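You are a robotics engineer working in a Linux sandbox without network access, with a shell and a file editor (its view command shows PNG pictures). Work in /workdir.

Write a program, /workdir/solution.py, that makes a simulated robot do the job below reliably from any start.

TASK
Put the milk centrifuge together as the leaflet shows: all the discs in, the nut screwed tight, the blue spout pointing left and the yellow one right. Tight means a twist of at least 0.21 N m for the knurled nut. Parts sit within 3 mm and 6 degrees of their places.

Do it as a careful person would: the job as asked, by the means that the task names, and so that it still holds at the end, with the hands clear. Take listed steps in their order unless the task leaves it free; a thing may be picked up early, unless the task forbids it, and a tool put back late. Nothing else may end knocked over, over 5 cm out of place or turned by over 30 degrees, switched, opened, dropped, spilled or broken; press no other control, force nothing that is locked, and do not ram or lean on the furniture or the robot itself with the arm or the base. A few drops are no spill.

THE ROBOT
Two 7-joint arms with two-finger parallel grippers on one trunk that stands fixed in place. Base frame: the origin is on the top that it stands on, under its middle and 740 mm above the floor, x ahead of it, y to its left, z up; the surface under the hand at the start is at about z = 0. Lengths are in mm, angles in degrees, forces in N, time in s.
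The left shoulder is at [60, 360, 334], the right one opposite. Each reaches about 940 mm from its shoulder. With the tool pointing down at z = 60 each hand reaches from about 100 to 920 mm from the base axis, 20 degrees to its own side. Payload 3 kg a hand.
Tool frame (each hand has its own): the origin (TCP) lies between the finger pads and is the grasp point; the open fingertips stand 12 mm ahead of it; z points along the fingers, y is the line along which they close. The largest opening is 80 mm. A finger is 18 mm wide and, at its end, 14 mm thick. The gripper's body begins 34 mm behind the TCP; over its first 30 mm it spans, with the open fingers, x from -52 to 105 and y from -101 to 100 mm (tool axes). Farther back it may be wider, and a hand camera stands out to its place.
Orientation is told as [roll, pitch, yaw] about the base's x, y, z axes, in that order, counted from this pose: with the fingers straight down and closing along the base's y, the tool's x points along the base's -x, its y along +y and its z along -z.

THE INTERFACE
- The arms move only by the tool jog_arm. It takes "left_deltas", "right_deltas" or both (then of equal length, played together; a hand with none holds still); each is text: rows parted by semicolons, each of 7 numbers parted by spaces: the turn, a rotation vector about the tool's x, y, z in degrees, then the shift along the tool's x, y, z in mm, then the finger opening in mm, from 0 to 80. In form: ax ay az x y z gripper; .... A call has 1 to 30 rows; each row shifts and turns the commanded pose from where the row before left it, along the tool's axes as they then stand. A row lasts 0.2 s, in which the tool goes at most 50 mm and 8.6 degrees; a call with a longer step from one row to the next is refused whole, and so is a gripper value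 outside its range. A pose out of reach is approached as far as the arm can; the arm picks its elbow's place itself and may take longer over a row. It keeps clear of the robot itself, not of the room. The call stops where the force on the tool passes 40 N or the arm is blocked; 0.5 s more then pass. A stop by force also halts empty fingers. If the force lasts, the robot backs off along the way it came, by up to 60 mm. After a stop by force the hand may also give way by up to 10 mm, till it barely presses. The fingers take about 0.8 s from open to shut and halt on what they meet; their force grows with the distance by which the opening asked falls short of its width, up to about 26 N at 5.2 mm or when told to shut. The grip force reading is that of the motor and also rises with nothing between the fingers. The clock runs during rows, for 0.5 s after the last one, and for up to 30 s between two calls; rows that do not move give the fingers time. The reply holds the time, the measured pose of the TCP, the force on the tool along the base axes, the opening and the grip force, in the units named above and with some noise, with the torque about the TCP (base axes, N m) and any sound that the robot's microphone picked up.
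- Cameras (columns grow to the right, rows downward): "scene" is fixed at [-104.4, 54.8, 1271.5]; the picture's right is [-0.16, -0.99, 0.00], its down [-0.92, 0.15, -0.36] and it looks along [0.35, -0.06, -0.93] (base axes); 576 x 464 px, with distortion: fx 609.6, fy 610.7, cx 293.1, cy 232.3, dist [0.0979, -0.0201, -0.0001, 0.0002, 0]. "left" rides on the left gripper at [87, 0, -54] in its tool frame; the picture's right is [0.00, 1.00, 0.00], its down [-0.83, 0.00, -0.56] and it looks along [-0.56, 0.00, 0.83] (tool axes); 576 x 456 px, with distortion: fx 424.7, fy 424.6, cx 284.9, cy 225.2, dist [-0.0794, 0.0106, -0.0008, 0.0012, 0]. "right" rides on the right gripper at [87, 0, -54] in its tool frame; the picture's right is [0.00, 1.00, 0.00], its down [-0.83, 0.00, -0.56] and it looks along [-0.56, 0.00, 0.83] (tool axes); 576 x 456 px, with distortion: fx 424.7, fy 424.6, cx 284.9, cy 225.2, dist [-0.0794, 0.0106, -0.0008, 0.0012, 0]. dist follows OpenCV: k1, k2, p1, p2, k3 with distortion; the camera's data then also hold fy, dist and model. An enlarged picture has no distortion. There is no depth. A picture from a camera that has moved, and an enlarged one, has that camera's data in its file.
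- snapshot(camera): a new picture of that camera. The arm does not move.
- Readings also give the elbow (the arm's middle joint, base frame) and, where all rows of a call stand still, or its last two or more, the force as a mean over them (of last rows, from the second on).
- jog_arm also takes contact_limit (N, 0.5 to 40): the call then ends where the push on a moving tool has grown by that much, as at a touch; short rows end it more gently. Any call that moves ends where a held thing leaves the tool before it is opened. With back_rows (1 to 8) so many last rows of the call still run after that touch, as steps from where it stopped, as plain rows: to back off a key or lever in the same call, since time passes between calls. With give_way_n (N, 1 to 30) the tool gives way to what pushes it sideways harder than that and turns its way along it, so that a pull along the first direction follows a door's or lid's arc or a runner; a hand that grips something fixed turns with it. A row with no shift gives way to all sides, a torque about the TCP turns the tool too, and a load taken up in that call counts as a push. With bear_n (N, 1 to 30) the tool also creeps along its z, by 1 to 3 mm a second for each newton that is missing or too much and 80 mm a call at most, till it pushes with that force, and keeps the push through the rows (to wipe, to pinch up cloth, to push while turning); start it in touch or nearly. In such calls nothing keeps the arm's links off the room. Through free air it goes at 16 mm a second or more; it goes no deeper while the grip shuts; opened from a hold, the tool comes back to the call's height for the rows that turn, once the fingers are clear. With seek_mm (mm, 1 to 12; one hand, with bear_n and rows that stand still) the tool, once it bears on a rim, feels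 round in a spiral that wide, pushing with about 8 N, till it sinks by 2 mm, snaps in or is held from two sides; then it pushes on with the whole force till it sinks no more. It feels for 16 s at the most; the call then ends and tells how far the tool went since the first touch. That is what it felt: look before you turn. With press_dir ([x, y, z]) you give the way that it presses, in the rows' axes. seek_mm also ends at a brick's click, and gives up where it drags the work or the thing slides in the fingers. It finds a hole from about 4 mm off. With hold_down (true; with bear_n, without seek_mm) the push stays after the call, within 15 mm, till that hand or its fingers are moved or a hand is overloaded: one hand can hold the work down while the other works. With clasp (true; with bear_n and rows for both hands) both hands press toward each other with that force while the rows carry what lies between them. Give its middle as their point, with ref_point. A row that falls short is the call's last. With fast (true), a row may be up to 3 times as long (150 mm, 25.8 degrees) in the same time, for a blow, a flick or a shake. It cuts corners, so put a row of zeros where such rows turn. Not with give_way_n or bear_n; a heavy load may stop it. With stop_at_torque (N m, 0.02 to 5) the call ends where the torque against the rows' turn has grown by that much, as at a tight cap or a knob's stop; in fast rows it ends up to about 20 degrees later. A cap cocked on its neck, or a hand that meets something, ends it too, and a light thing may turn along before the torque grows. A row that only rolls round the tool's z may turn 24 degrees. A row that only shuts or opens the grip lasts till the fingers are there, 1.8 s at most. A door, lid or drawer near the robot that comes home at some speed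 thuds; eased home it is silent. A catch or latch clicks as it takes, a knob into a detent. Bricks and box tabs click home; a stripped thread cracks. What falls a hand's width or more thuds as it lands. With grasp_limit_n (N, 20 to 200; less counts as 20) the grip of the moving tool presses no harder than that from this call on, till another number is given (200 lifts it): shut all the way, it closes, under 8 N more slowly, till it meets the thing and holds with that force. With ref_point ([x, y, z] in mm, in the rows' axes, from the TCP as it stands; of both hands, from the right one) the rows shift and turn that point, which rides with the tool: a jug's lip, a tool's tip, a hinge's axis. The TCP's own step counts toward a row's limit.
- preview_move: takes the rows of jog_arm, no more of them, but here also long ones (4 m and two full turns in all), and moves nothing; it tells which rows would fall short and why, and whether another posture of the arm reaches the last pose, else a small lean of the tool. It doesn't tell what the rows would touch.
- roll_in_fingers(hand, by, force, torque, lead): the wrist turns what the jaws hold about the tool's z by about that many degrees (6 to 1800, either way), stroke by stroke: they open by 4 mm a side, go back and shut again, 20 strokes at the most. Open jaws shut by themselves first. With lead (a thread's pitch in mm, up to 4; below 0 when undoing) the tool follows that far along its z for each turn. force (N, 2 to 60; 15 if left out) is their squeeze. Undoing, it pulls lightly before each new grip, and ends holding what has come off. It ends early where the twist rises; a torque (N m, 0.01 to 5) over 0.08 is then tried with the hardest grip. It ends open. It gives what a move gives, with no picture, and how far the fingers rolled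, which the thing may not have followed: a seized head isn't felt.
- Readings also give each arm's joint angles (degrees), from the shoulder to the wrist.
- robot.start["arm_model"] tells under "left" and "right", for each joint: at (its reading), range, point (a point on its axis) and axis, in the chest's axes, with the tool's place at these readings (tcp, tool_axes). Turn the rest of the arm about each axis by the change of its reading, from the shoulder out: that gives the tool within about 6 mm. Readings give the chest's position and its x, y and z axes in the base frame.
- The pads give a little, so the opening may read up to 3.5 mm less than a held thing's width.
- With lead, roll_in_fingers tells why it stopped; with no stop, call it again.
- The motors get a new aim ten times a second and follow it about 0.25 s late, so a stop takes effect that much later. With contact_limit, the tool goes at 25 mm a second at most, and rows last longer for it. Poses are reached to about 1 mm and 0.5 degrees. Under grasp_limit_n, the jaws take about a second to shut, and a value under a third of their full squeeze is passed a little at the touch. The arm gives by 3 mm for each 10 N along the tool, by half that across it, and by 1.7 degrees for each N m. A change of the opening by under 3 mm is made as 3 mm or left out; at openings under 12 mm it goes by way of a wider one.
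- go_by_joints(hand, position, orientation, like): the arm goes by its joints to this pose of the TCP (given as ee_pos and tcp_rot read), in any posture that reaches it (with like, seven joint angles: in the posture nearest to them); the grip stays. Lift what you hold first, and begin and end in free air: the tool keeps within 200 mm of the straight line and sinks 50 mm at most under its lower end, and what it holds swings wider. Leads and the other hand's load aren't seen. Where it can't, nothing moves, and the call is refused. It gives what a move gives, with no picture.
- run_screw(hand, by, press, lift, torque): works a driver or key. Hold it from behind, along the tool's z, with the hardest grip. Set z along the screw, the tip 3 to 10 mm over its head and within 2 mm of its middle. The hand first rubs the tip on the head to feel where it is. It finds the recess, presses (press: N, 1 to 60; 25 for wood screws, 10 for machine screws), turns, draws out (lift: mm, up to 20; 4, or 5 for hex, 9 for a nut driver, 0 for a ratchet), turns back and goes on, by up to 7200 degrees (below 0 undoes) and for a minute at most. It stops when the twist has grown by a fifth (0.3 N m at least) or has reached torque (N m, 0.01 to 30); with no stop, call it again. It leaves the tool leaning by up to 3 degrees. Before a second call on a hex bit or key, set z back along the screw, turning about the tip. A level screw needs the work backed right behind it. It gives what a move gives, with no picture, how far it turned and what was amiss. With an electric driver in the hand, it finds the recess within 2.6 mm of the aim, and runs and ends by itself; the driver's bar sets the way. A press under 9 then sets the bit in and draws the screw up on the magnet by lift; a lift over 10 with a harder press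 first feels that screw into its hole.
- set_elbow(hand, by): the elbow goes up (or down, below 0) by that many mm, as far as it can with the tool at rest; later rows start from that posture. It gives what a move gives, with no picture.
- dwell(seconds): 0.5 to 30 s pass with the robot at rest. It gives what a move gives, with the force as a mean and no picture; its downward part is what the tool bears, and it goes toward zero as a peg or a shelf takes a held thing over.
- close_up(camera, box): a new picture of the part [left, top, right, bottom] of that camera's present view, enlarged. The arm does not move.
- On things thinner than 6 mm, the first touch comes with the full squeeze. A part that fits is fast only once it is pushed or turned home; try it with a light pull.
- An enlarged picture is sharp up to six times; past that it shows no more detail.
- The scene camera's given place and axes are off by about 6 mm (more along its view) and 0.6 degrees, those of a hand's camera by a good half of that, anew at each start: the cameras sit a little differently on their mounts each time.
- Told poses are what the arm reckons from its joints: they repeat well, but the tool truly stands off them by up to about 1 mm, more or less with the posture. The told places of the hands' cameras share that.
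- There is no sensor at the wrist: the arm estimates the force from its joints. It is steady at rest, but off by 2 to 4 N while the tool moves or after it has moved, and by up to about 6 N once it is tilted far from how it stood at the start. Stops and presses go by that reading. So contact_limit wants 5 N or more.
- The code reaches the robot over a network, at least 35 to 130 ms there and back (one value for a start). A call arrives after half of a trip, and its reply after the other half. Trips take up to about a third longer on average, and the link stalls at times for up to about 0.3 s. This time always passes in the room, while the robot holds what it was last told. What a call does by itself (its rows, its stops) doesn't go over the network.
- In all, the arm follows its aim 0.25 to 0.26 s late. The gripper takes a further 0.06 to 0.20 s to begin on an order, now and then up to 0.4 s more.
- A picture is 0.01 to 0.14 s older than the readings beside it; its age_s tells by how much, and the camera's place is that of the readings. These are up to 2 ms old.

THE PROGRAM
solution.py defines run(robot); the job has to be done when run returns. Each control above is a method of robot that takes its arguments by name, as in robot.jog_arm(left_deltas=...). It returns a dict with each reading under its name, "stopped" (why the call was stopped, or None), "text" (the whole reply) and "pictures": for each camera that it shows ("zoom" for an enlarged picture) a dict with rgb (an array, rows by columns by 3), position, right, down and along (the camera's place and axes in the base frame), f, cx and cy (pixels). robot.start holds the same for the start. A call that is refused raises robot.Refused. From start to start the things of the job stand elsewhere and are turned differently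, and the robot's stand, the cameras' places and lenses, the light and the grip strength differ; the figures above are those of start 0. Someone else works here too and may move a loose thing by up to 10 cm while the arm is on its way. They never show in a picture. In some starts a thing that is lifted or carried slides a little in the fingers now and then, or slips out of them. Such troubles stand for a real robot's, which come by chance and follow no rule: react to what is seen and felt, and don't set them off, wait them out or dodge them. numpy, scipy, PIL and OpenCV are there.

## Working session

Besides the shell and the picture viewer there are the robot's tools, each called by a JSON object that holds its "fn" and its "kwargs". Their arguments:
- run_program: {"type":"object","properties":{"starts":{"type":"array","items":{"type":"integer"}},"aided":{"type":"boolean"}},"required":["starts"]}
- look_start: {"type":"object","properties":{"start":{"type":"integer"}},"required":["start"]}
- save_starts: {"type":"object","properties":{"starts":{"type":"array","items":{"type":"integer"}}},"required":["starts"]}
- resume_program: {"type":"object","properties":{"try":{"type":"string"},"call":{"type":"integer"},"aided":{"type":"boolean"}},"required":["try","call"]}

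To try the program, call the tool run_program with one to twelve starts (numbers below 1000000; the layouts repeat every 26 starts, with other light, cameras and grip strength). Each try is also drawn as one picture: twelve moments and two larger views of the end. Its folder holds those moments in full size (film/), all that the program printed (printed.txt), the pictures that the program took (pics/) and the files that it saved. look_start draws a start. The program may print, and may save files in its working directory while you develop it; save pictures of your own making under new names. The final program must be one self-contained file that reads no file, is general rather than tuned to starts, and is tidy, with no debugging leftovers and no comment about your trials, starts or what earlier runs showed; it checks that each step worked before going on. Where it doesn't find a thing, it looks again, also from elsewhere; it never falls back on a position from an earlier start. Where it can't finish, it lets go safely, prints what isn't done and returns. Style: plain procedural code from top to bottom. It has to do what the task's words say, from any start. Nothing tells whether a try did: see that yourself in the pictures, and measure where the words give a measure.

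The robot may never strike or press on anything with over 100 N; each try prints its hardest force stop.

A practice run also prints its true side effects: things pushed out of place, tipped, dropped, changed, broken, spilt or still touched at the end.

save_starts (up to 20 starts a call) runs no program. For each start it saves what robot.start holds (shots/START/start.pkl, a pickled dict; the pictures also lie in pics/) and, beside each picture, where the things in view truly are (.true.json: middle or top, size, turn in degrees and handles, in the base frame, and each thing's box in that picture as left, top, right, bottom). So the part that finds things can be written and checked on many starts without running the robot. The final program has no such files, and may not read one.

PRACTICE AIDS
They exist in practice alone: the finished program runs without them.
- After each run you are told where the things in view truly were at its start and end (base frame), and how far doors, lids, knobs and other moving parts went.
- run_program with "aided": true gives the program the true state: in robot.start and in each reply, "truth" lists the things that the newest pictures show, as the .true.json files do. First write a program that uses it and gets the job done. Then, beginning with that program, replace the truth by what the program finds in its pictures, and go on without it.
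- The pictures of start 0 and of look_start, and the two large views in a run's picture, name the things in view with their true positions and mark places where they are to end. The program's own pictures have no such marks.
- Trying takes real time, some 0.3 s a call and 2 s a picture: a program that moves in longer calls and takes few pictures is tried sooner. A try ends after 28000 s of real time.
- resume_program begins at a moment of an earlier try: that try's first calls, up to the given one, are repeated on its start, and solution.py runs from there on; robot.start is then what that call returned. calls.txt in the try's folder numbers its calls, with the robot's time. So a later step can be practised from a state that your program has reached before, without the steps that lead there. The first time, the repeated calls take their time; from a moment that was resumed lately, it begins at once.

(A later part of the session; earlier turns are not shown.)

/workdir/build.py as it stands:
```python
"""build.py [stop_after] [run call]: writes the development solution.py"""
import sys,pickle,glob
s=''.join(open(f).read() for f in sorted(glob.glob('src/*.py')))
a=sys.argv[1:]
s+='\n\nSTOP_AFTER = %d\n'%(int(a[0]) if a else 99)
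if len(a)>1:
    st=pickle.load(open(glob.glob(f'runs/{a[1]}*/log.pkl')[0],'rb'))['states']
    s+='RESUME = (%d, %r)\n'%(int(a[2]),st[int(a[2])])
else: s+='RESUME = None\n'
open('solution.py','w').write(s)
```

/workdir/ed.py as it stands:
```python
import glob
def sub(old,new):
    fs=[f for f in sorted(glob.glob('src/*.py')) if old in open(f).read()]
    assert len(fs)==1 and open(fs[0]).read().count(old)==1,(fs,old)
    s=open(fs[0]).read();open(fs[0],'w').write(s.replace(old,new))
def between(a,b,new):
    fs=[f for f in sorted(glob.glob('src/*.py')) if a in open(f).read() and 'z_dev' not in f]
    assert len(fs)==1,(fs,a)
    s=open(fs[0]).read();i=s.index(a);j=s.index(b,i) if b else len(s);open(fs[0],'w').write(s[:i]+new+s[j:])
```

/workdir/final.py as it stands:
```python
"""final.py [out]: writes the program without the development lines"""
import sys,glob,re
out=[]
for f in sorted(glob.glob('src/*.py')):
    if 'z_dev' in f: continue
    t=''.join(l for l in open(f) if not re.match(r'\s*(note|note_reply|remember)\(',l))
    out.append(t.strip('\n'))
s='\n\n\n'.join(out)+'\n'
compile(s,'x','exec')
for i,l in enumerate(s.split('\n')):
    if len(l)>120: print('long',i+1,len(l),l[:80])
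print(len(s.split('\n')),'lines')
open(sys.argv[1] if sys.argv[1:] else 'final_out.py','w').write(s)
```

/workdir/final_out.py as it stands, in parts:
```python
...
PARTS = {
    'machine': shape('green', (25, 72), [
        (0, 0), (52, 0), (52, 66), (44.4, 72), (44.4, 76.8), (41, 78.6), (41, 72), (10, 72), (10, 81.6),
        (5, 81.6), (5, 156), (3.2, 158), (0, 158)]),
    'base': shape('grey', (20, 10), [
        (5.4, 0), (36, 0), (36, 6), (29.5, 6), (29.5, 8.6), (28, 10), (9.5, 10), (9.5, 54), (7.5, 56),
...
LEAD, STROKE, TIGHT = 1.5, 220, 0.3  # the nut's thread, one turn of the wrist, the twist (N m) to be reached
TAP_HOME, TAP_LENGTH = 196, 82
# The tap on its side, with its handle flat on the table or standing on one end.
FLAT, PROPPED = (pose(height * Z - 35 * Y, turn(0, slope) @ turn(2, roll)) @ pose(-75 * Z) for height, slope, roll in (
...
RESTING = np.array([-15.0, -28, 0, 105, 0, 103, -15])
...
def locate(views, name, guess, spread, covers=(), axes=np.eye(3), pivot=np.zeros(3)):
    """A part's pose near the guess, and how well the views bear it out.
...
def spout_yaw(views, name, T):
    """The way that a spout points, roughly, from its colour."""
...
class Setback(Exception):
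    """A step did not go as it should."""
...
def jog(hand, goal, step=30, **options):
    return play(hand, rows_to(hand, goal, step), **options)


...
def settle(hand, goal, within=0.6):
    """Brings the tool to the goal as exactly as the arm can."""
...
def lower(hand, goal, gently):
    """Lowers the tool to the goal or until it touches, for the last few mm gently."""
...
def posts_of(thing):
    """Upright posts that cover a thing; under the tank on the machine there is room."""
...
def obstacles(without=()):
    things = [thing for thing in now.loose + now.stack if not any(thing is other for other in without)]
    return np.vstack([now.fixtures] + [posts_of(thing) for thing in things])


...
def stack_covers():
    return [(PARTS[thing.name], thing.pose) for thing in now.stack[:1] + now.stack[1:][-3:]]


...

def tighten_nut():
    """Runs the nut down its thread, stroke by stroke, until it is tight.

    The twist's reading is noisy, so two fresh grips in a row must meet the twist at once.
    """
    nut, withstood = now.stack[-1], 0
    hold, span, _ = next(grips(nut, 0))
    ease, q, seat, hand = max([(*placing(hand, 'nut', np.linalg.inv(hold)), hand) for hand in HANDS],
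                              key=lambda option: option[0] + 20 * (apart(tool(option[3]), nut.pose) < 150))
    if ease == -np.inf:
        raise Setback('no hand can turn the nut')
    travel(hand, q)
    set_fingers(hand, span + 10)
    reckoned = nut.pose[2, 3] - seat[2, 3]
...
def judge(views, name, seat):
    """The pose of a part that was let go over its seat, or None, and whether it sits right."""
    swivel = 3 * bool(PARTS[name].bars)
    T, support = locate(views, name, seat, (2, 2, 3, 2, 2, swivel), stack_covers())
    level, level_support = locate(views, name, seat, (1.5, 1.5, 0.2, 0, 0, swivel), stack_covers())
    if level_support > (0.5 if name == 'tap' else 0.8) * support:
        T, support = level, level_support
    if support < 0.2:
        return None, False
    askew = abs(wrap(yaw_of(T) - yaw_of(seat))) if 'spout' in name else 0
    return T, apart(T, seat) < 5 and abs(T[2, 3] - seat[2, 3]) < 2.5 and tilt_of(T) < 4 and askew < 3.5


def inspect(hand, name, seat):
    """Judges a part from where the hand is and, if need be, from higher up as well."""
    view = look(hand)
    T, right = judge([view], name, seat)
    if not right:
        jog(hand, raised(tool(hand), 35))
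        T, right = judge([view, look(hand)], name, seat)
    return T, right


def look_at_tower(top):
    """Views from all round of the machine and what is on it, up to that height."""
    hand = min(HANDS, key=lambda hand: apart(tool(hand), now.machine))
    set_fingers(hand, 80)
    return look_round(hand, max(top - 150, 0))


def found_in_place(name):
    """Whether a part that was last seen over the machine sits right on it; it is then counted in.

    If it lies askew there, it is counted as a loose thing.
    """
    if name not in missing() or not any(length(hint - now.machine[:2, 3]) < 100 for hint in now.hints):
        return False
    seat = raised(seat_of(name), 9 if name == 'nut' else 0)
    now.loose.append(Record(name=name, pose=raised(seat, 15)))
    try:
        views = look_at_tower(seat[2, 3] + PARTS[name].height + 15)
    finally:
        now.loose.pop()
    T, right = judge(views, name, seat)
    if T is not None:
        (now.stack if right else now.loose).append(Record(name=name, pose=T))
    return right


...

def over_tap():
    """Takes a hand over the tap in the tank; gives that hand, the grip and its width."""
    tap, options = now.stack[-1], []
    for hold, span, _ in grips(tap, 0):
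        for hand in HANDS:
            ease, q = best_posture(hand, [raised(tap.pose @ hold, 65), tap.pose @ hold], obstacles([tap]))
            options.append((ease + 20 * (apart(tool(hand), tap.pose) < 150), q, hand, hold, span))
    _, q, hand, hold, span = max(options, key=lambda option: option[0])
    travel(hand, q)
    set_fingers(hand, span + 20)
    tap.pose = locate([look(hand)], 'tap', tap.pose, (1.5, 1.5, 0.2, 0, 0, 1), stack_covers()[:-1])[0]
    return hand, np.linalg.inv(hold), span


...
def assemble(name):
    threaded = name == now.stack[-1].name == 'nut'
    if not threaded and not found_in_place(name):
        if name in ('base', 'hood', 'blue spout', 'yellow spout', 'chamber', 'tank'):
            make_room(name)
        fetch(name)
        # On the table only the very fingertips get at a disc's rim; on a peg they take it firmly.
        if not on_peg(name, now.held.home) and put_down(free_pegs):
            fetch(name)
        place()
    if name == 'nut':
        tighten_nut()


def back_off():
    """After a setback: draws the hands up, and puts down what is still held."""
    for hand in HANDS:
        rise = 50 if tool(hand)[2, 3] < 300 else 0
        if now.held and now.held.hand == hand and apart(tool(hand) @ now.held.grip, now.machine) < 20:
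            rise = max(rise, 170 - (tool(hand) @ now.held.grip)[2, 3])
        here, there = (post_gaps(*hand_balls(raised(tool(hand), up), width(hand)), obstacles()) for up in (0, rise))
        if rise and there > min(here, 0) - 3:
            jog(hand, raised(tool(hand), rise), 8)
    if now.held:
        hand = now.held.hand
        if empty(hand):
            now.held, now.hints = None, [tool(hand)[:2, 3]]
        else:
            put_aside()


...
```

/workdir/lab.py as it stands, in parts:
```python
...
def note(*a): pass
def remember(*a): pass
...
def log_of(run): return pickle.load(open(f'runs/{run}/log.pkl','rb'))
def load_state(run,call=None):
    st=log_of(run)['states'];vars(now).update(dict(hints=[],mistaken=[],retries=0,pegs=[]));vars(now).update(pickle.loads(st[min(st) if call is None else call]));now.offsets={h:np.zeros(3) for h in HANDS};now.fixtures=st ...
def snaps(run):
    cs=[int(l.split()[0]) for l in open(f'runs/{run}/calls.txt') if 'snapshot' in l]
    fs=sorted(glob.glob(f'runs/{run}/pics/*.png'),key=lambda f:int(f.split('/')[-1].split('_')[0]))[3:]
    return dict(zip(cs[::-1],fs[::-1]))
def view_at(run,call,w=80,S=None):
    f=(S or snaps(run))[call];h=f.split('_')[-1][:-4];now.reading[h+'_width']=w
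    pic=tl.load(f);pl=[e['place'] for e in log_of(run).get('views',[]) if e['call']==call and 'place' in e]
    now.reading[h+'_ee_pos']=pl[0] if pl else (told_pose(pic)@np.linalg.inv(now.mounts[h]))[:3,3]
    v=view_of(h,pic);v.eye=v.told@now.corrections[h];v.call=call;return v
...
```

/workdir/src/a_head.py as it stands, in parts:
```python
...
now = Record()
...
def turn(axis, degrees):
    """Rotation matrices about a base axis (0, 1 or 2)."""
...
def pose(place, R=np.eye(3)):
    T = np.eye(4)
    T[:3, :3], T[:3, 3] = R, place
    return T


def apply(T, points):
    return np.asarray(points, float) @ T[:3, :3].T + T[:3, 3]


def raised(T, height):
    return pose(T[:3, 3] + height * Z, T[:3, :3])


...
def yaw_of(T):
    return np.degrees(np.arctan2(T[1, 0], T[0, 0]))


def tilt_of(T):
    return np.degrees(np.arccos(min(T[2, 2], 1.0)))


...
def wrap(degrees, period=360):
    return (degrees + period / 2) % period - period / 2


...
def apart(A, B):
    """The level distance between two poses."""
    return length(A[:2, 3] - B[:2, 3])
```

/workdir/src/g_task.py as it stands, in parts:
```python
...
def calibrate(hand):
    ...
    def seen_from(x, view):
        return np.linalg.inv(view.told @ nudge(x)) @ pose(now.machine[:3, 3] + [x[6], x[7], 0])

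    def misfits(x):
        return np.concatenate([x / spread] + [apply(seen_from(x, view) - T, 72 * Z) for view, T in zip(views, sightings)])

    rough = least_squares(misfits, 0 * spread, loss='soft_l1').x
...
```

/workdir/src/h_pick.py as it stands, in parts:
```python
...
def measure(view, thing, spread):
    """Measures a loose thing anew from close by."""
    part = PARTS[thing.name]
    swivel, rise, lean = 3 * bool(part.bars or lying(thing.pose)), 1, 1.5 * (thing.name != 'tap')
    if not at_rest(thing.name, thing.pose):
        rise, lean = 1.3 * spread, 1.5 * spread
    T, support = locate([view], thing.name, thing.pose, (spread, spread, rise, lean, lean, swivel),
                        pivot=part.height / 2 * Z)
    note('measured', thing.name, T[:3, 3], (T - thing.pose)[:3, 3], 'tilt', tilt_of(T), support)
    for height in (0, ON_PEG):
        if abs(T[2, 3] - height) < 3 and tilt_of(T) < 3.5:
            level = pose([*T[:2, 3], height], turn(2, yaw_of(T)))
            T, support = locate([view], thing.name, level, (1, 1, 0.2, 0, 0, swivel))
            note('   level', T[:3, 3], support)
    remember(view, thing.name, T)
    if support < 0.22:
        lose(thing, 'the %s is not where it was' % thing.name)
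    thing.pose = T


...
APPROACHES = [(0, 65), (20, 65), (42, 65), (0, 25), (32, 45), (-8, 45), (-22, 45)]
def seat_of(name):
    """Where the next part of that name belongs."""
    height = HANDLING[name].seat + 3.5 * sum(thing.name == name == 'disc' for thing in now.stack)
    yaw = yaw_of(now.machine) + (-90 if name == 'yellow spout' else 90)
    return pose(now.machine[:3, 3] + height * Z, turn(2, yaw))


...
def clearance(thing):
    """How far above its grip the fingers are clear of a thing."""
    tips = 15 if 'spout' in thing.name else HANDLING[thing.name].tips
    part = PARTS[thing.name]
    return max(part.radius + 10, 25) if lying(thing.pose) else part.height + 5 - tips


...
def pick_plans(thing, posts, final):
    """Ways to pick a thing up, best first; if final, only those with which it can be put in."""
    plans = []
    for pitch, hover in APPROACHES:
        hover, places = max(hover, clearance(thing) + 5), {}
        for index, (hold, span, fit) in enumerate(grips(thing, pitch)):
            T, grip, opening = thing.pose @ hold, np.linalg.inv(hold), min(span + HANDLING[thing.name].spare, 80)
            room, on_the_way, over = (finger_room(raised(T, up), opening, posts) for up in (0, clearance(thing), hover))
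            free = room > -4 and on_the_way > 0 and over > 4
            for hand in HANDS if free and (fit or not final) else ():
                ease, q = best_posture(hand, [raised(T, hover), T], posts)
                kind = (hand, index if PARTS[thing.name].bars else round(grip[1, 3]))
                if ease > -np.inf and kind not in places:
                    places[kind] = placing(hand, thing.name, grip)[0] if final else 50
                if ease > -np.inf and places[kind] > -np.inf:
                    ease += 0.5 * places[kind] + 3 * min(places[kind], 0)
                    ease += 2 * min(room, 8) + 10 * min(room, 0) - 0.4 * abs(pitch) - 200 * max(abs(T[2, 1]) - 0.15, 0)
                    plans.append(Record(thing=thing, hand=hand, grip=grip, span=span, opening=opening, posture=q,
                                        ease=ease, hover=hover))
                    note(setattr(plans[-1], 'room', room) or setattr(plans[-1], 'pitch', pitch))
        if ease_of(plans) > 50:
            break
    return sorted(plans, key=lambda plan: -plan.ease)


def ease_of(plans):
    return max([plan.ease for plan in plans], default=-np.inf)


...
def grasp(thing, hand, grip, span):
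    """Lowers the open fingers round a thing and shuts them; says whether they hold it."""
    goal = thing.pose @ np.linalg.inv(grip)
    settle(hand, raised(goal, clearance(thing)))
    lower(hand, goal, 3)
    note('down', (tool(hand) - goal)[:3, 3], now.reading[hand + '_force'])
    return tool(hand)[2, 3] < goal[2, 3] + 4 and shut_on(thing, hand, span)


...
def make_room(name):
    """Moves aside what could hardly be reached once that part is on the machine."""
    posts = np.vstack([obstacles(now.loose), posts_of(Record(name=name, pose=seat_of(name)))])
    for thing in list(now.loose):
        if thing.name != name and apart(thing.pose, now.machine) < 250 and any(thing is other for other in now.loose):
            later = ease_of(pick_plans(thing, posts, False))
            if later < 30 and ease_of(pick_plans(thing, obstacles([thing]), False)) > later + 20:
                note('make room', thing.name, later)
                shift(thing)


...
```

```bash
cd /workdir; cat > e73.py <<'EOF'
from ed import *
sub("""        return np.concatenate([x / spread] + [apply(seen_from(x, view) - T, 72 * Z) for view, T in zip(views, sightings)])
""","""        return np.hstack([x / spread] + [apply(seen_from(x, view) - T, 72 * Z) for view, T in zip(views, sightings)])
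""")
between("""    swivel = 3 * bool(PARTS[name].bars)
    T, support = locate(views, name, seat, (2, 2, 3""","""def inspect(""","""    swivel = 3 * bool(PARTS[name].bars)
    T, support = locate(views, name, seat, (2, 2, 3, 2, 2, swivel), stack_covers())
    off, off_support = locate(views, name, seat, (5, 5, 3, 4, 4, swivel), stack_covers())
    note('seated', name, (T - seat)[:3, 3], 'tilt', tilt_of(T), 'yaw', wrap(yaw_of(T) - yaw_of(seat)), support, 'off', (off - seat)[:3, 3], off_support)
    if off_support > 1.2 * support:
        T, support = off, off_support
    remember(views[-1], name, T)
    level, level_support = locate(views, name, seat, (1.5, 1.5, 0.2, 0, 0, swivel), stack_covers())
    note('   level', (level - seat)[:3, 3], level_support)
    if level_support > (0.5 if name == 'tap' else 0.8) * support:
        T, support = level, level_support
    if support < 0.2:
        return None, False
    play = 3 if name == 'ring' else 5
    return T, apart(T, seat) < play and abs(T[2, 3] - seat[2, 3]) < 2.5 and tilt_of(T) < 4


""")
sub("""    if T is not None:
        (now.stack if right""","""    the_one_below = T is not None and 'disc' in name and T[2, 3] < seat[2, 3] - 2
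    if T is not None and not the_one_below:
        (now.stack if right""")
sub("""def over_tap():""",'''def check_spout():
    """Measures from all round which way the uppermost spout points; if it is off, it counts as loose again."""
    spout = now.stack[-1]
    views = look_at_tower(spout.pose[2, 3] + PARTS[spout.name].height)
    T, _ = locate(views, spout.name, spout.pose, (1, 1, 0.2, 0, 0, 0))
    T = T @ pose(0 * Z, turn(2, spout_yaw(views, spout.name, T)))
    spout.pose, support = locate(views, 'tube', T, (0, 0, 0, 0, 0, 3))
    askew = abs(wrap(yaw_of(spout.pose) - yaw_of(seat_of(spout.name))))
    note('spout points', len(views), yaw_of(T), yaw_of(spout.pose), askew, support)
    if support < 0.15:
        raise Setback('the tube of the %s is not to be seen' % spout.name)
    if askew > 2.5 + 0.3 * now.retries:
        now.loose.append(now.stack.pop())
        raise Setback('the %s points %.0f degrees off' % (spout.name, askew))


def over_tap():''')
sub("""    threaded = name == now.stack[-1].name == 'nut'
    if not threaded and not found_in_place(name):""","""    put_in = name == now.stack[-1].name != 'disc'
    if not put_in and not found_in_place(name):""")
sub("""        tighten_nut()


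def back_off""","""        tighten_nut()
    if 'spout' in name:
        check_spout()


def back_off""")
sub('''    """Moves aside what could hardly be reached once that part is on the machine."""
    posts = np.vstack([obstacles(now.loose), posts_of(Record(name=name, pose=seat_of(name)))])
''','''    """Moves aside what could hardly be reached once that part, or with the base the whole bowl, is on the machine."""
    widest = 'hood' if name == 'base' else name
    posts = np.vstack([obstacles(now.loose), posts_of(Record(name=widest, pose=seat_of(widest)))])
''')
sub("""    part = PARTS[thing.name]
    return max(part.radius + 10, 25) if lying""","""    part = PARTS[thing.name]
    return max(part.radius + 10, 25) if lying""")
sub("""    plans = []
    for pitch, hover in APPROACHES:
        hover, places = max(hover, clearance(thing) + 5), {}
""","""    plans, off_the_spindle = [], OVER_SPINDLE - thing.pose[2, 3] if apart(thing.pose, now.machine) < 20 else 0
    for pitch, hover in APPROACHES:
        hover, places = max(hover, clearance(thing) + 5, off_the_spindle), {}
""")
sub("rise = max(rise, 170 - (tool","rise = max(rise, OVER_SPINDLE - (tool")
sub("TAP_HOME, TAP_LENGTH = 196, 82\n","OVER_SPINDLE, TAP_HOME, TAP_LENGTH = 170, 196, 82\n")
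sub("""    settle(hand, raised(goal, clearance(thing)))
    lower(hand, goal, 3)""","""    if jog(hand, raised(goal, clearance(thing)), 5, contact_limit=12):
        return False
    settle(hand, raised(goal, clearance(thing)))
    lower(hand, goal, 3)""")
sub("    play = 3 if name == 'ring' else 5\n    return T, apart(T, seat) < play and","    leeway = 3 if name == 'ring' else 5\n    return T, apart(T, seat) < leeway and")
EOF
python3 e73.py; python3 final.py; cat > t79.py <<'EOF'
"""the new seat check on logged views"""
from lab import *
import lab,collections
for run in sys.argv[1:]:
    load_state(run);S=snaps(run);L=log_of(run)['log'];calls=[int(l.split('|')[0]) for l in open(f'runs/{run}/notes.txt') if l.split()[1:2]==['RIGHT']]
    out=[]
    for c in calls:
        e=[e for e in L if e['call']==c and 'pose' in e][-1]
        v=view_at(run,c,e['width'],S);v.eye=e['eye'];now.stack=[Record(name=n,pose=p) for n,p in e['stack']]
        seat=seat_of(e['name']);seat[:3,:3]=turn(2,yaw_of(e['pose'])) if e['name']=='tap' else seat[:3,:3]
        T,ok=judge([v],e['name'],seat)
        if not ok or e['name']=='ring': out.append((c,e['name'],ok,None if T is None else (T-seat)[:3,3]))
    print(run,len(calls),out,flush=True)
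EOF
ls -d runs/046* runs/042* | xargs -n1 basename | xargs -P 2 -n 12 python3 t79.py
```

```text
2088 lines
046_start104 18 [(104, 'ring', np.True_, array([ 0.5,  1.2, -0.1]))]
042_start78 18 [(114, 'ring', np.True_, array([-0.6,  1.8, -0.1]))]
046_start105 18 [(106, 'ring', np.True_, array([-0.6,  0.7,  0.1]))]
042_start79 18 [(103, 'ring', np.True_, array([-1.1,  1. ,  0. ]))]
046_start106 18 [(103, 'ring', np.True_, array([-1.7,  0.2,  0.1]))]
042_start80 18 [(100, 'ring', np.True_, array([-1.8,  1.1,  0.1]))]
046_start107 18 [(103, 'ring', np.True_, array([-1. ,  0.1, -0.1]))]
042_start81 17 [(103, 'ring', np.True_, array([-1.8, -0.3, -0.1]))]
046_start108 18 [(102, 'ring', np.True_, array([-1.,  1., -0.]))]
042_start82 18 [(107, 'ring', np.True_, array([-0.8,  1.1, -0.1]))]
046_start91 18 [(104, 'ring', np.True_, array([-1.3,  1. ,  0.1]))]
042_start83 18 [(102, 'ring', np.True_, array([-0.7,  0.7, -0.1]))]
046_start92 18 [(101, 'ring', np.True_, array([ 0.8,  0.9, -1.2]))]
042_start84 18 [(106, 'ring', np.True_, array([ 0. , -0.2, -0.1]))]
046_start93 18 [(100, 'ring', np.True_, array([-0.3,  0.6, -0. ]))]
042_start85 18 [(133, 'ring', np.True_, array([-1.8,  0.1,  0. ]))]
046_start94 18 [(100, 'ring', np.True_, array([-1. ,  1.2, -0.1]))]
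042_start86 18 [(100, 'ring', np.True_, array([-1.6,  1.2,  0.1]))]
046_start95 1 []
046_start96 9 [(111, 'ring', np.True_, array([-1.,  1., -0.]))]
042_start87 18 [(100, 'ring', np.True_, array([-0.5,  0.4, -0.2]))]
046_start97 18 [(101, 'ring', np.True_, array([-1.2,  1. ,  0.1]))]
042_start88 18 [(106, 'ring', np.True_, array([-1.9, -0.5,  0.1]))]
042_start89 18 [(101, 'ring', np.True_, array([-0.9,  0.7,  0.1]))]
```

```bash
cd /workdir; cat > t80.py <<'EOF'
"""what make_room would do before the base"""
from lab import *
import lab
lab.shift=lambda t: print('   shift',t.name,t.pose[:3,3])
for run in sys.argv[1:]:
    load_state(run);now.reading['left_joint angles']=now.reading['right_joint angles']=RESTING;print(run)
    posts=np.vstack([obstacles(now.loose),posts_of(Record(name='hood',pose=seat_of('hood')))])
    for t in now.loose:
        if apart(t.pose,now.machine)<250:
            a=ease_of(pick_plans(t,posts,False))
            if a<55: print('  ',t.name,t.pose[:3,3],'later %.0f now %.0f'%(a,ease_of(pick_plans(t,obstacles([t]),False))),flush=True)
EOF
echo 046_start96 046_start104 046_start91 046_start94 046_start107 046_start108 042_start83 042_start89 | xargs -P 2 -n 4 timeout 500 python3 t80.py
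```

```text
046_start96
   disc [ 247.9 -126.2    2.8] later -27 now 25
046_start107
046_start108
042_start83
   disc [293.9 184.4   3.3] later 42 now 83
046_start104
046_start91
046_start94
042_start89
   disc [297.5 195.1   4.9] later 44 now 44
```

```bash
cd /workdir; python3 - <<'EOF'
from ed import *
sub("leeway = 3 if name == 'ring' else 5","leeway = 3.3 if name == 'ring' else 5")
EOF
python3 final.py; python3 build.py; python3 -c "import runpy;runpy.run_path('solution.py')"; cp -r src src_047
```

```text
2088 lines
```

{"fn": "run_program", "kwargs": {"starts": [95,96,107,109,110,111,112,113,114,115,116,121]}}

```text
start 95: the program ran to its end; ended at 1229 s after 922 calls; force stops 0; side effects: none; picture: runs/047_start95/film.png
truly, at the start (base frame, mm): bowl base middle [517.0, 155.0, 28.0], turned -73.0 degrees; rubber ring middle [346.0, 635.0, 4.0], turned -13.0 degrees; feed cone middle [236.0, 336.0, 24.0], turned 93.0 degrees; cone disc middle [194.0, 488.0, 7.0], turned 180.0 degrees; cone disc middle [333.0, 429.0, 25.0], turned -92.0 degrees; cone disc middle [331.0, 347.0, 25.0], turned -92.0 degrees; cone disc middle [328.0, 265.0, 25.0], turned -92.0 degrees; cone disc middle [418.0, 509.0, 25.0], turned -92.0 degrees; cone disc middle [415.0, 427.0, 25.0], turned -92.0 degrees; cone disc middle [412.0, 345.0, 25.0], turned -92.0 degrees; brass top disc middle [410.0, 263.0, 29.0], turned -92.0 degrees; bowl hood middle [551.0, 403.0, 26.0], turned -42.0 degrees; skim milk spout middle [237.0, -62.0, 26.0], turned 114.0 degrees; cream spout middle [200.0, -324.0, 19.0], turned -103.0 degrees; float chamber middle [435.0, -84.0, 21.0], turned 177.0 degrees; red float middle [279.0, -478.0, 8.0], turned 69.0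 degrees
truly, at the end (base frame, mm): skim milk spout middle [309.0, 128.0, 98.0], turned -90.0 degrees; cream spout middle [309.0, 72.0, 137.0], turned -90.0 degrees; milk bowl middle [309.0, 100.0, 222.0], turned 141.0 degrees; tap plug middle [310.0, 99.0, 237.0], turned 90.0 degrees
missing []
Setback: the cone is not where it was.
Setback: the disc does not come up.
The centrifuge is put together.

start 96: the program ran to its end; ended at 1436 s after 1065 calls; force stops 0; side effects: none; picture: runs/047_start96/film.png
truly, at the start (base frame, mm): bowl base middle [518.0, -66.0, 28.0], turned -32.0 degrees; rubber ring middle [607.0, 144.0, 4.0], turned -145.0 degrees; feed cone middle [535.0, -203.0, 24.0], turned 173.0 degrees; cone disc middle [144.0, 215.0, 7.0], turned -105.0 degrees; cone disc middle [169.0, 77.0, 11.0], turned 35.0 degrees; cone disc middle [185.0, -40.0, 12.0], turned -64.0 degrees; cone disc middle [248.0, -126.0, 12.0], turned 78.0 degrees; cone disc middle [300.0, 181.0, 25.0], turned -85.0 degrees; cone disc middle [307.0, 99.0, 25.0], turned -85.0 degrees; cone disc middle [314.0, 17.0, 25.0], turned -85.0 degrees; brass top disc middle [321.0, -64.0, 29.0], turned -85.0 degrees; bowl hood middle [388.0, 314.0, 26.0], turned 88.0 degrees; skim milk spout middle [241.0, -373.0, 26.0], turned -10.0 degrees; cream spout middle [174.0, -637.0, 19.0], turned 61.0 degrees; float chamber middle [432.0, -368.0, 21.0], turned -120.0 degrees; red float middle [573.0, -513.0, 8.0], turned 67.0 degrees
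truly, at the end (base frame, mm): skim milk spout middle [310.0, -172.0, 98.0], turned -90.0 degrees; cream spout middle [310.0, -228.0, 137.0], turned -90.0 degrees; float chamber middle [309.0, -200.0, 171.0], turned -124.0 degrees; red float middle [309.0, -200.0, 177.0], turned 62.0 degrees; milk bowl middle [310.0, -201.0, 222.0], turned -3.0 degrees; tap plug middle [310.0, -201.0, 237.0], turned -88.0 degrees
missing []
Setback: the fingers have missed the disc.
missing ['disc']
Setback: the ring does not come up.
The centrifuge is put together.

start 107: the program ran to its end; ended at 1269 s after 974 calls; force stops 1, the hardest at 40 N; side effects: none; picture: runs/047_start107/film.png
truly, at the start (base frame, mm): bowl base middle [510.0, -100.0, 28.0], turned -102.0 degrees; rubber ring middle [560.0, 157.0, 4.0], turned 85.0 degrees; feed cone middle [547.0, 266.0, 24.0], turned 54.0 degrees; cone disc middle [275.0, 387.0, 11.0], turned -179.0 degrees; cone disc middle [248.0, 302.0, 11.0], turned 147.0 degrees; cone disc middle [281.0, 205.0, 25.0], turned -109.0 degrees; cone disc middle [255.0, 127.0, 25.0], turned -109.0 degrees; cone disc middle [411.0, 334.0, 25.0], turned -109.0 degrees; cone disc middle [385.0, 256.0, 25.0], turned -109.0 degrees; cone disc middle [404.0, 125.0, 11.0], turned 84.0 degrees; brass top disc middle [328.0, 23.0, 11.0], turned -132.0 degrees; bowl hood middle [532.0, 39.0, 26.0], turned 88.0 degrees; skim milk spout middle [231.0, -186.0, 26.0], turned 179.0 degrees; cream spout middle [267.0, -348.0, 19.0], turned -160.0 degrees; float chamber middle [443.0, -287.0, 21.0], turned 108.0 degrees; milk bowl middle [560.0, -483.0, 36.0], turned 165.0 degrees
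truly, at the end (base frame, mm): bowl hood middle [310.0, -100.0, 122.0], turned 57.0 degrees; skim milk spout middle [311.0, -72.0, 98.0], turned -91.0 degrees; cream spout middle [310.0, -127.0, 137.0], turned -91.0 degrees; float chamber middle [310.0, -100.0, 171.0], turned -164.0 degrees; milk bowl middle [310.0, -99.0, 222.0], turned -162.0 degrees; tap plug middle [310.0, -99.0, 237.0], turned 91.0 degrees; knurled nut middle [310.0, -100.0, 155.0], turned -159.0 degrees
missing []
Setback: the blue spout does not come up.
The centrifuge is put together.

start 109: the program ran to its end; ended at 1677 s after 1196 calls; force stops 0; side effects: none; picture: runs/047_start109/film.png
truly, at the start (base frame, mm): bowl base middle [462.0, 275.0, 28.0], turned 99.0 degrees; rubber ring middle [447.0, 658.0, 4.0], turned -20.0 degrees; feed cone middle [585.0, 485.0, 24.0], turned -61.0 degrees; cone disc middle [236.0, 545.0, 25.0], turned -86.0 degrees; cone disc middle [242.0, 463.0, 25.0], turned -86.0 degrees; cone disc middle [248.0, 381.0, 25.0], turned -86.0 degrees; cone disc middle [294.0, 185.0, 12.0], turned 109.0 degrees; cone disc middle [318.0, 550.0, 25.0], turned -86.0 degrees; cone disc middle [324.0, 469.0, 25.0], turned -86.0 degrees; cone disc middle [378.0, 365.0, 13.0], turned -171.0 degrees; brass top disc middle [408.0, 172.0, 11.0], turned 153.0 degrees; bowl hood middle [470.0, 485.0, 26.0], turned -124.0 degrees; skim milk spout middle [218.0, -92.0, 26.0], turned -102.0 degrees; cream spout middle [265.0, -319.0, 19.0], turned -73.0 degrees; float chamber middle [416.0, -95.0, 21.0], turned -64.0 degrees; red float middle [302.0, -451.0, 8.0], turned -8.0 degrees
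truly, at the end (base frame, mm): skim milk spout middle [310.0, 129.0, 98.0], turned -90.0 degrees; cream spout middle [310.0, 71.0, 137.0], turned -91.0 degrees; float chamber middle [310.0, 99.0, 171.0], turned -35.0 degrees; milk bowl middle [310.0, 99.0, 222.0], turned 21.0 degrees; tap plug middle [311.0, 99.0, 237.0], turned -90.0 degrees
missing []
Setback: the fingers have missed the disc.
Setback: the fingers have missed the disc.
Setback: the fingers have missed the disc.
Setback: the fingers have missed the disc.
634|901|1347 SOUND heard: thud
Setback: the left arm was stopped on its way: stopped (left hand): the held thing left the tool; the commanded pose is now the measured one.
Setback: the blue spout is not where it was.
Setback: the right arm finds no way.
Setback: the blue spout does not come up.
Setback: the blue spout does not come up.
1086|1558|2319 SOUND heard: thud
Setback: the right arm was stopped on its way: stopped (right hand): the held thing left the tool; the commanded pose is now the measured one.
The centrifuge is put together.

start 110: the program ran to its end; ended at 631 s after 346 calls; force stops 0; side effects: skimmer seal on the floor; picture: runs/047_start110/film.png
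truly, at the start (base frame, mm): bowl base middle [560.0, 224.0, 28.0], turned 164.0 degrees; rubber ring middle [628.0, 561.0, 4.0], turned 160.0 degrees; feed cone middle [515.0, -28.0, 24.0], turned -148.0 degrees; cone disc middle [204.0, 477.0, 7.0], turned 93.0 degrees; cone disc middle [276.0, 360.0, 7.0], turned 59.0 degrees; cone disc middle [355.0, 284.0, 25.0], turned -85.0 degrees; cone disc middle [362.0, 202.0, 25.0], turned -85.0 degrees; cone disc middle [424.0, 454.0, 25.0], turned -85.0 degrees; cone disc middle [430.0, 373.0, 25.0], turned -85.0 degrees; cone disc middle [437.0, 291.0, 25.0], turned -85.0 degrees; brass top disc middle [444.0, 209.0, 29.0], turned -85.0 degrees; bowl hood middle [627.0, 334.0, 26.0], turned 27.0 degrees; skim milk spout middle [199.0, -81.0, 26.0], turned 175.0 degrees; cream spout middle [230.0, -283.0, 19.0], turned -171.0 degrees; float chamber middle [385.0, -119.0, 21.0], turned -84.0 degrees; milk bowl middle [460.0, -294.0, 36.0], turned -89.0 degrees
truly, at the end (base frame, mm): bowl base middle [310.0, 49.0, 110.0], turned 135.0 degrees; feed cone middle [515.0, -28.0, 24.0], turned -148.0 degrees; cone disc middle [204.0, 477.0, 7.0], turned 93.0 degrees; cone disc middle [276.0, 360.0, 7.0], turned 59.0 degrees; cone disc middle [355.0, 284.0, 25.0], turned -85.0 degrees; cone disc middle [362.0, 202.0, 25.0], turned -85.0 degrees; cone disc middle [424.0, 454.0, 25.0], turned -85.0 degrees; cone disc middle [430.0, 373.0, 25.0], turned -85.0 degrees; cone disc middle [437.0, 291.0, 25.0], turned -85.0 degrees; brass top disc middle [444.0, 209.0, 29.0], turned -85.0 degrees; bowl hood middle [627.0, 334.0, 26.0], turned 27.0 degrees; skim milk spout middle [199.0, -81.0, 26.0], turned 175.0 degrees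; cream spout middle [230.0, -283.0, 19.0], turned -171.0 degrees; float chamber middle [385.0, -119.0, 21.0], turned -84.0 degrees; red float middle [462.0, -437.0, 8.0], turned 5.0 degrees; milk bowl middle [460.0, -294.0, 36.0], turned -89.0 degrees
missing []
89|151|418 SOUND heard: thud
Setback: the left arm was stopped on its way: stopped (left hand): the held thing left the tool; the commanded pose is now the measured one.
90|152|420 SOUND heard: thud, thud, thud
Setback: the ring is not to be found.
Setback: the ring is not to be found.
Setback: the ring is not to be found.
Setback: the ring is not to be found.
Setback: the ring is not to be found.
Setback: the ring is not to be found.
Setback: the ring is not to be found.
Setback: the ring is not to be found.
Not done: ring, cone, disc, disc, disc, disc, disc, disc, disc, brass disc, hood, nut, blue spout, yellow spout, chamber, float, tank, tap, pressing the tap home, centring the tank.

start 111: the program ran to its end; ended at 1240 s after 963 calls; force stops 0; side effects: none; picture: runs/047_start111/film.png
truly, at the start (base frame, mm): bowl base middle [474.0, -68.0, 28.0], turned 87.0 degrees; rubber ring middle [415.0, 290.0, 4.0], turned 178.0 degrees; feed cone middle [522.0, -264.0, 24.0], turned -167.0 degrees; cone disc middle [287.0, 312.0, 7.0], turned -165.0 degrees; cone disc middle [203.0, 131.0, 25.0], turned -87.0 degrees; cone disc middle [208.0, 49.0, 25.0], turned -87.0 degrees; cone disc middle [213.0, -32.0, 25.0], turned -87.0 degrees; cone disc middle [473.0, 271.0, 11.0], turned -113.0 degrees; cone disc middle [285.0, 136.0, 25.0], turned -87.0 degrees; cone disc middle [290.0, 54.0, 25.0], turned -87.0 degrees; brass top disc middle [295.0, -28.0, 29.0], turned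 -87.0 degrees; bowl hood middle [514.0, 146.0, 26.0], turned -35.0 degrees; skim milk spout middle [266.0, -386.0, 26.0], turned 79.0 degrees; cream spout middle [130.0, -583.0, 19.0], turned -5.0 degrees; float chamber middle [416.0, -365.0, 21.0], turned -91.0 degrees; red float middle [435.0, -735.0, 8.0], turned -135.0 degrees
truly, at the end (base frame, mm): skim milk spout middle [310.0, -171.0, 98.0], turned -90.0 degrees; cream spout middle [309.0, -228.0, 137.0], turned -91.0 degrees; float chamber middle [309.0, -201.0, 171.0], turned -118.0 degrees; red float middle [310.0, -200.0, 177.0], turned -104.0 degrees; milk bowl middle [310.0, -200.0, 222.0], turned -116.0 degrees; tap plug middle [310.0, -200.0, 237.0], turned -90.0 degrees
missing []
Setback: the disc is not where it was.
Setback: the tube of the blue spout is not to be seen.
Setback: the tube of the blue spout is not to be seen.
Setback: the tube of the blue spout is not to be seen.
Setback: the tube of the blue spout is not to be seen.
Setback: the tube of the blue spout is not to be seen.
Setback: the tube of the blue spout is not to be seen.
The centrifuge is put together.

start 112: the program ran to its end; ended at 1091 s after 861 calls; force stops 0; side effects: none; picture: runs/047_start112/film.png
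truly, at the start (base frame, mm): bowl base middle [532.0, 13.0, 28.0], turned -166.0 degrees; rubber ring middle [526.0, 162.0, 4.0], turned -12.0 degrees; feed cone middle [587.0, 397.0, 24.0], turned -51.0 degrees; cone disc middle [219.0, 391.0, 7.0], turned 29.0 degrees; cone disc middle [194.0, 282.0, 7.0], turned 43.0 degrees; cone disc middle [293.0, 260.0, 25.0], turned -90.0 degrees; cone disc middle [293.0, 178.0, 25.0], turned -90.0 degrees; cone disc middle [374.0, 424.0, 25.0], turned -90.0 degrees; cone disc middle [374.0, 342.0, 25.0], turned -90.0 degrees; cone disc middle [375.0, 260.0, 25.0], turned -90.0 degrees; brass top disc middle [415.0, 108.0, 11.0], turned -16.0 degrees; bowl hood middle [518.0, 268.0, 26.0], turned 156.0 degrees; skim milk spout middle [204.0, -240.0, 26.0], turned -169.0 degrees; cream spout middle [281.0, -424.0, 19.0], turned 83.0 degrees; float chamber middle [388.0, -170.0, 21.0], turned -97.0 degrees; red float middle [421.0, -545.0, 8.0], turned -4.0 degrees
truly, at the end (base frame, mm): bowl hood middle [310.0, 1.0, 122.0], turned 126.0 degrees; skim milk spout middle [309.0, 28.0, 98.0], turned -90.0 degrees; cream spout middle [310.0, -28.0, 137.0], turned -90.0 degrees; float chamber middle [310.0, 0.0, 171.0], turned -67.0 degrees; milk bowl middle [310.0, 0.0, 222.0], turned -12.0 degrees; tap plug middle [311.0, 0.0, 237.0], turned 91.0 degrees; knurled nut middle [310.0, 0.0, 155.0], turned 127.0 degrees
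missing []
The centrifuge is put together.

start 113: the program ran to its end; ended at 1467 s after 1021 calls; force stops 0; side effects: none; picture: runs/047_start113/film.png
truly, at the start (base frame, mm): bowl base middle [549.0, 5.0, 28.0], turned -43.0 degrees; rubber ring middle [356.0, 464.0, 4.0], turned 99.0 degrees; feed cone middle [546.0, 230.0, 24.0], turned 149.0 degrees; cone disc middle [220.0, 369.0, 7.0], turned 121.0 degrees; cone disc middle [299.0, 281.0, 25.0], turned -90.0 degrees; cone disc middle [299.0, 199.0, 25.0], turned -90.0 degrees; cone disc middle [254.0, 97.0, 12.0], turned 21.0 degrees; cone disc middle [381.0, 363.0, 25.0], turned -90.0 degrees; cone disc middle [381.0, 281.0, 25.0], turned -90.0 degrees; cone disc middle [381.0, 199.0, 25.0], turned -90.0 degrees; brass top disc middle [398.0, 36.0, 11.0], turned -30.0 degrees; bowl hood middle [556.0, 349.0, 26.0], turned 34.0 degrees; skim milk spout middle [268.0, -288.0, 26.0], turned 2.0 degrees; cream spout middle [277.0, -461.0, 19.0], turned 32.0 degrees; float chamber middle [197.0, -34.0, 21.0], turned -22.0 degrees; red float middle [485.0, -578.0, 8.0], turned 128.0 degrees
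truly, at the end (base frame, mm): skim milk spout middle [309.0, -22.0, 98.0], turned -90.0 degrees; cream spout middle [311.0, -78.0, 137.0], turned -88.0 degrees; float chamber middle [310.0, -49.0, 171.0], turned 7.0 degrees; milk bowl middle [309.0, -50.0, 222.0], turned -174.0 degrees; tap plug middle [310.0, -49.0, 237.0], turned 90.0 degrees
missing []
506|650|1055 SOUND heard: thud
Setback: the right arm was stopped on its way: stopped (right hand): the held thing left the tool; the commanded pose is now the measured one.
The fingers slip on the seated nut: it is as tight as the hardest grip makes it.
Setback: the blue spout is not where it was.
The centrifuge is put together.

start 114: the program ran to its end; ended at 1472 s after 1073 calls; force stops 0; side effects: none; picture: runs/047_start114/film.png
truly, at the start (base frame, mm): bowl base middle [549.0, -37.0, 28.0], turned 104.0 degrees; rubber ring middle [253.0, 348.0, 4.0], turned -62.0 degrees; feed cone middle [618.0, 160.0, 24.0], turned 76.0 degrees; cone disc middle [324.0, 218.0, 25.0], turned -86.0 degrees; cone disc middle [211.0, 81.0, 7.0], turned -75.0 degrees; cone disc middle [337.0, 55.0, 25.0], turned -86.0 degrees; cone disc middle [293.0, -37.0, 12.0], turned -98.0 degrees; cone disc middle [406.0, 225.0, 25.0], turned -86.0 degrees; cone disc middle [413.0, 143.0, 25.0], turned -86.0 degrees; cone disc middle [419.0, 61.0, 25.0], turned -86.0 degrees; brass top disc middle [408.0, -146.0, 11.0], turned 132.0 degrees; bowl hood middle [599.0, 64.0, 26.0], turned 95.0 degrees; skim milk spout middle [283.0, -387.0, 26.0], turned 114.0 degrees; float chamber middle [443.0, -292.0, 21.0], turned 159.0 degrees; tap plug middle [551.0, -243.0, 41.0], turned 155.0 degrees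; leaflet middle [711.0, -270.0, 133.0], turned -89.0 degrees
truly, at the end (base frame, mm): skim milk spout middle [311.0, -172.0, 98.0], turned -90.0 degrees; cream spout middle [311.0, -227.0, 137.0], turned -88.0 degrees; milk bowl middle [310.0, -200.0, 222.0], turned -65.0 degrees; tap plug middle [310.0, -201.0, 237.0], turned 90.0 degrees
missing []
95|163|406 SOUND heard: thud
Setback: the right arm was stopped on its way: stopped (right hand): the held thing left the tool; the commanded pose is now the measured one.
125|208|460 SOUND heard: thud
Setback: the right arm was stopped on its way: stopped (right hand): the held thing left the tool; the commanded pose is now the measured one.
Setback: the tube of the blue spout is not to be seen.
Setback: the tube of the blue spout is not to be seen.
Setback: the tube of the blue spout is not to be seen.
Setback: the tube of the blue spout is not to be seen.
Setback: the tube of the blue spout is not to be seen.
Setback: the tube of the blue spout is not to be seen.
The centrifuge is put together.

start 115: the program ran to its end; ended at 1327 s after 982 calls; force stops 0; side effects: none; picture: runs/047_start115/film.png
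truly, at the start (base frame, mm): bowl base middle [424.0, 50.0, 28.0], turned 77.0 degrees; rubber ring middle [519.0, 527.0, 4.0], turned 16.0 degrees; feed cone middle [553.0, 129.0, 24.0], turned 66.0 degrees; cone disc middle [264.0, 481.0, 25.0], turned -87.0 degrees; cone disc middle [268.0, 399.0, 25.0], turned -87.0 degrees; cone disc middle [272.0, 317.0, 25.0], turned -87.0 degrees; cone disc middle [299.0, 194.0, 14.0], turned -166.0 degrees; cone disc middle [346.0, 485.0, 25.0], turned -87.0 degrees; cone disc middle [350.0, 403.0, 25.0], turned -87.0 degrees; cone disc middle [353.0, 321.0, 25.0], turned -87.0 degrees; brass top disc middle [448.0, 167.0, 11.0], turned -88.0 degrees; bowl hood middle [533.0, 398.0, 26.0], turned 58.0 degrees; skim milk spout middle [248.0, -54.0, 26.0], turned -45.0 degrees; cream spout middle [231.0, -258.0, 19.0], turned -76.0 degrees; float chamber middle [408.0, -107.0, 21.0], turned -88.0 degrees; red float middle [610.0, -249.0, 8.0], turned -79.0 degrees
truly, at the end (base frame, mm): bowl hood middle [309.0, 100.0, 122.0], turned 29.0 degrees; skim milk spout middle [310.0, 128.0, 98.0], turned -90.0 degrees; cream spout middle [310.0, 72.0, 137.0], turned -90.0 degrees; milk bowl middle [310.0, 100.0, 222.0], turned 125.0 degrees; tap plug middle [310.0, 101.0, 237.0], turned 90.0 degrees; knurled nut middle [310.0, 100.0, 155.0], turned 0.0 degrees
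missing []
Setback: the nut has tipped in the fingers.
Setback: the yellow spout is not where it was.
The centrifuge is put together.

start 116: the program ran to its end; ended at 1387 s after 998 calls; force stops 0; side effects: none; picture: runs/047_start116/film.png
truly, at the start (base frame, mm): bowl base middle [499.0, 147.0, 28.0], turned -173.0 degrees; rubber ring middle [580.0, 295.0, 4.0], turned 167.0 degrees; feed cone middle [541.0, -190.0, 24.0], turned 31.0 degrees; cone disc middle [232.0, 214.0, 7.0], turned -92.0 degrees; cone disc middle [206.0, 100.0, 7.0], turned -53.0 degrees; cone disc middle [299.0, 49.0, 25.0], turned -90.0 degrees; cone disc middle [299.0, -33.0, 25.0], turned -90.0 degrees; cone disc middle [381.0, 213.0, 25.0], turned -90.0 degrees; cone disc middle [381.0, 131.0, 25.0], turned -90.0 degrees; cone disc middle [381.0, 49.0, 25.0], turned -90.0 degrees; brass top disc middle [381.0, -33.0, 29.0], turned -90.0 degrees; bowl hood middle [596.0, 168.0, 26.0], turned -3.0 degrees; skim milk spout middle [269.0, -379.0, 26.0], turned 128.0 degrees; float chamber middle [480.0, -302.0, 21.0], turned -173.0 degrees; red float middle [487.0, -597.0, 8.0], turned -177.0 degrees; milk bowl middle [638.0, -533.0, 36.0], turned -79.0 degrees
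truly, at the end (base frame, mm): skim milk spout middle [311.0, -172.0, 98.0], turned -90.0 degrees; cream spout middle [311.0, -229.0, 137.0], turned -89.0 degrees; float chamber middle [310.0, -201.0, 171.0], turned -174.0 degrees; milk bowl middle [309.0, -200.0, 222.0], turned -79.0 degrees; tap plug middle [310.0, -200.0, 237.0], turned 89.0 degrees
missing []
Setback: the tube of the blue spout is not to be seen.
Setback: the tube of the blue spout is not to be seen.
Setback: the yellow spout is not where it was.
Setback: the yellow spout points 3 degrees off.
The centrifuge is put together.

start 121: the program ran to its end; ended at 980 s after 413 calls; force stops 1, the hardest at 40 N; side effects: none; picture: runs/047_start121/film.png
truly, at the start (base frame, mm): bowl base middle [517.0, 155.0, 28.0], turned -73.0 degrees; rubber ring middle [345.0, 635.0, 4.0], turned -13.0 degrees; feed cone middle [236.0, 336.0, 24.0], turned 93.0 degrees; cone disc middle [194.0, 488.0, 7.0], turned 180.0 degrees; cone disc middle [333.0, 429.0, 25.0], turned -92.0 degrees; cone disc middle [330.0, 348.0, 25.0], turned -92.0 degrees; cone disc middle [328.0, 266.0, 25.0], turned -92.0 degrees; cone disc middle [417.0, 509.0, 25.0], turned -92.0 degrees; cone disc middle [415.0, 427.0, 25.0], turned -92.0 degrees; cone disc middle [412.0, 345.0, 25.0], turned -92.0 degrees; brass top disc middle [410.0, 263.0, 29.0], turned -92.0 degrees; bowl hood middle [551.0, 403.0, 26.0], turned -42.0 degrees; skim milk spout middle [237.0, -62.0, 26.0], turned 114.0 degrees; cream spout middle [200.0, -324.0, 19.0], turned -103.0 degrees; float chamber middle [435.0, -84.0, 21.0], turned 177.0 degrees; red float middle [279.0, -478.0, 8.0], turned 69.0 degrees
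truly, at the end (base frame, mm): bowl base middle [310.0, 100.0, 110.0], turned -63.0 degrees; rubber ring middle [310.0, 100.0, 92.0], turned -65.0 degrees; feed cone middle [175.0, 311.0, 24.0], turned 95.0 degrees; cone disc middle [194.0, 488.0, 7.0], turned 180.0 degrees; cone disc middle [333.0, 429.0, 25.0], turned -92.0 degrees; cone disc middle [330.0, 348.0, 25.0], turned -92.0 degrees; cone disc middle [328.0, 266.0, 25.0], turned -92.0 degrees; cone disc middle [417.0, 509.0, 25.0], turned -92.0 degrees; cone disc middle [415.0, 427.0, 25.0], turned -92.0 degrees; cone disc middle [412.0, 345.0, 25.0], turned -92.0 degrees; brass top disc middle [410.0, 263.0, 29.0], turned -92.0 degrees; bowl hood middle [551.0, 403.0, 26.0], turned -42.0 degrees; skim milk spout middle [237.0, -62.0, 26.0], turned 114.0 degrees; cream spout middle [200.0, -324.0, 19.0], turned -103.0 degrees; float chamber middle [435.0, -84.0, 21.0], turned 177.0 degrees; red float middle [279.0, -478.0, 8.0], turned 69.0 degrees
missing []
Setback: the cone is not where it was.
Setback: no hand gets to the cone.
Setback: no hand gets to the cone.
Setback: no hand gets to the cone.
Setback: no hand gets to the cone.
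Setback: no hand gets to the cone.
Setback: no hand gets to the cone.
Setback: no hand gets to the cone.
Setback: no hand gets to the cone.
Not done: cone, disc, disc, disc, disc, disc, disc, disc, brass disc, hood, nut, blue spout, yellow spout, chamber, float, tank, tap, pressing the tap home, centring the tank.
```

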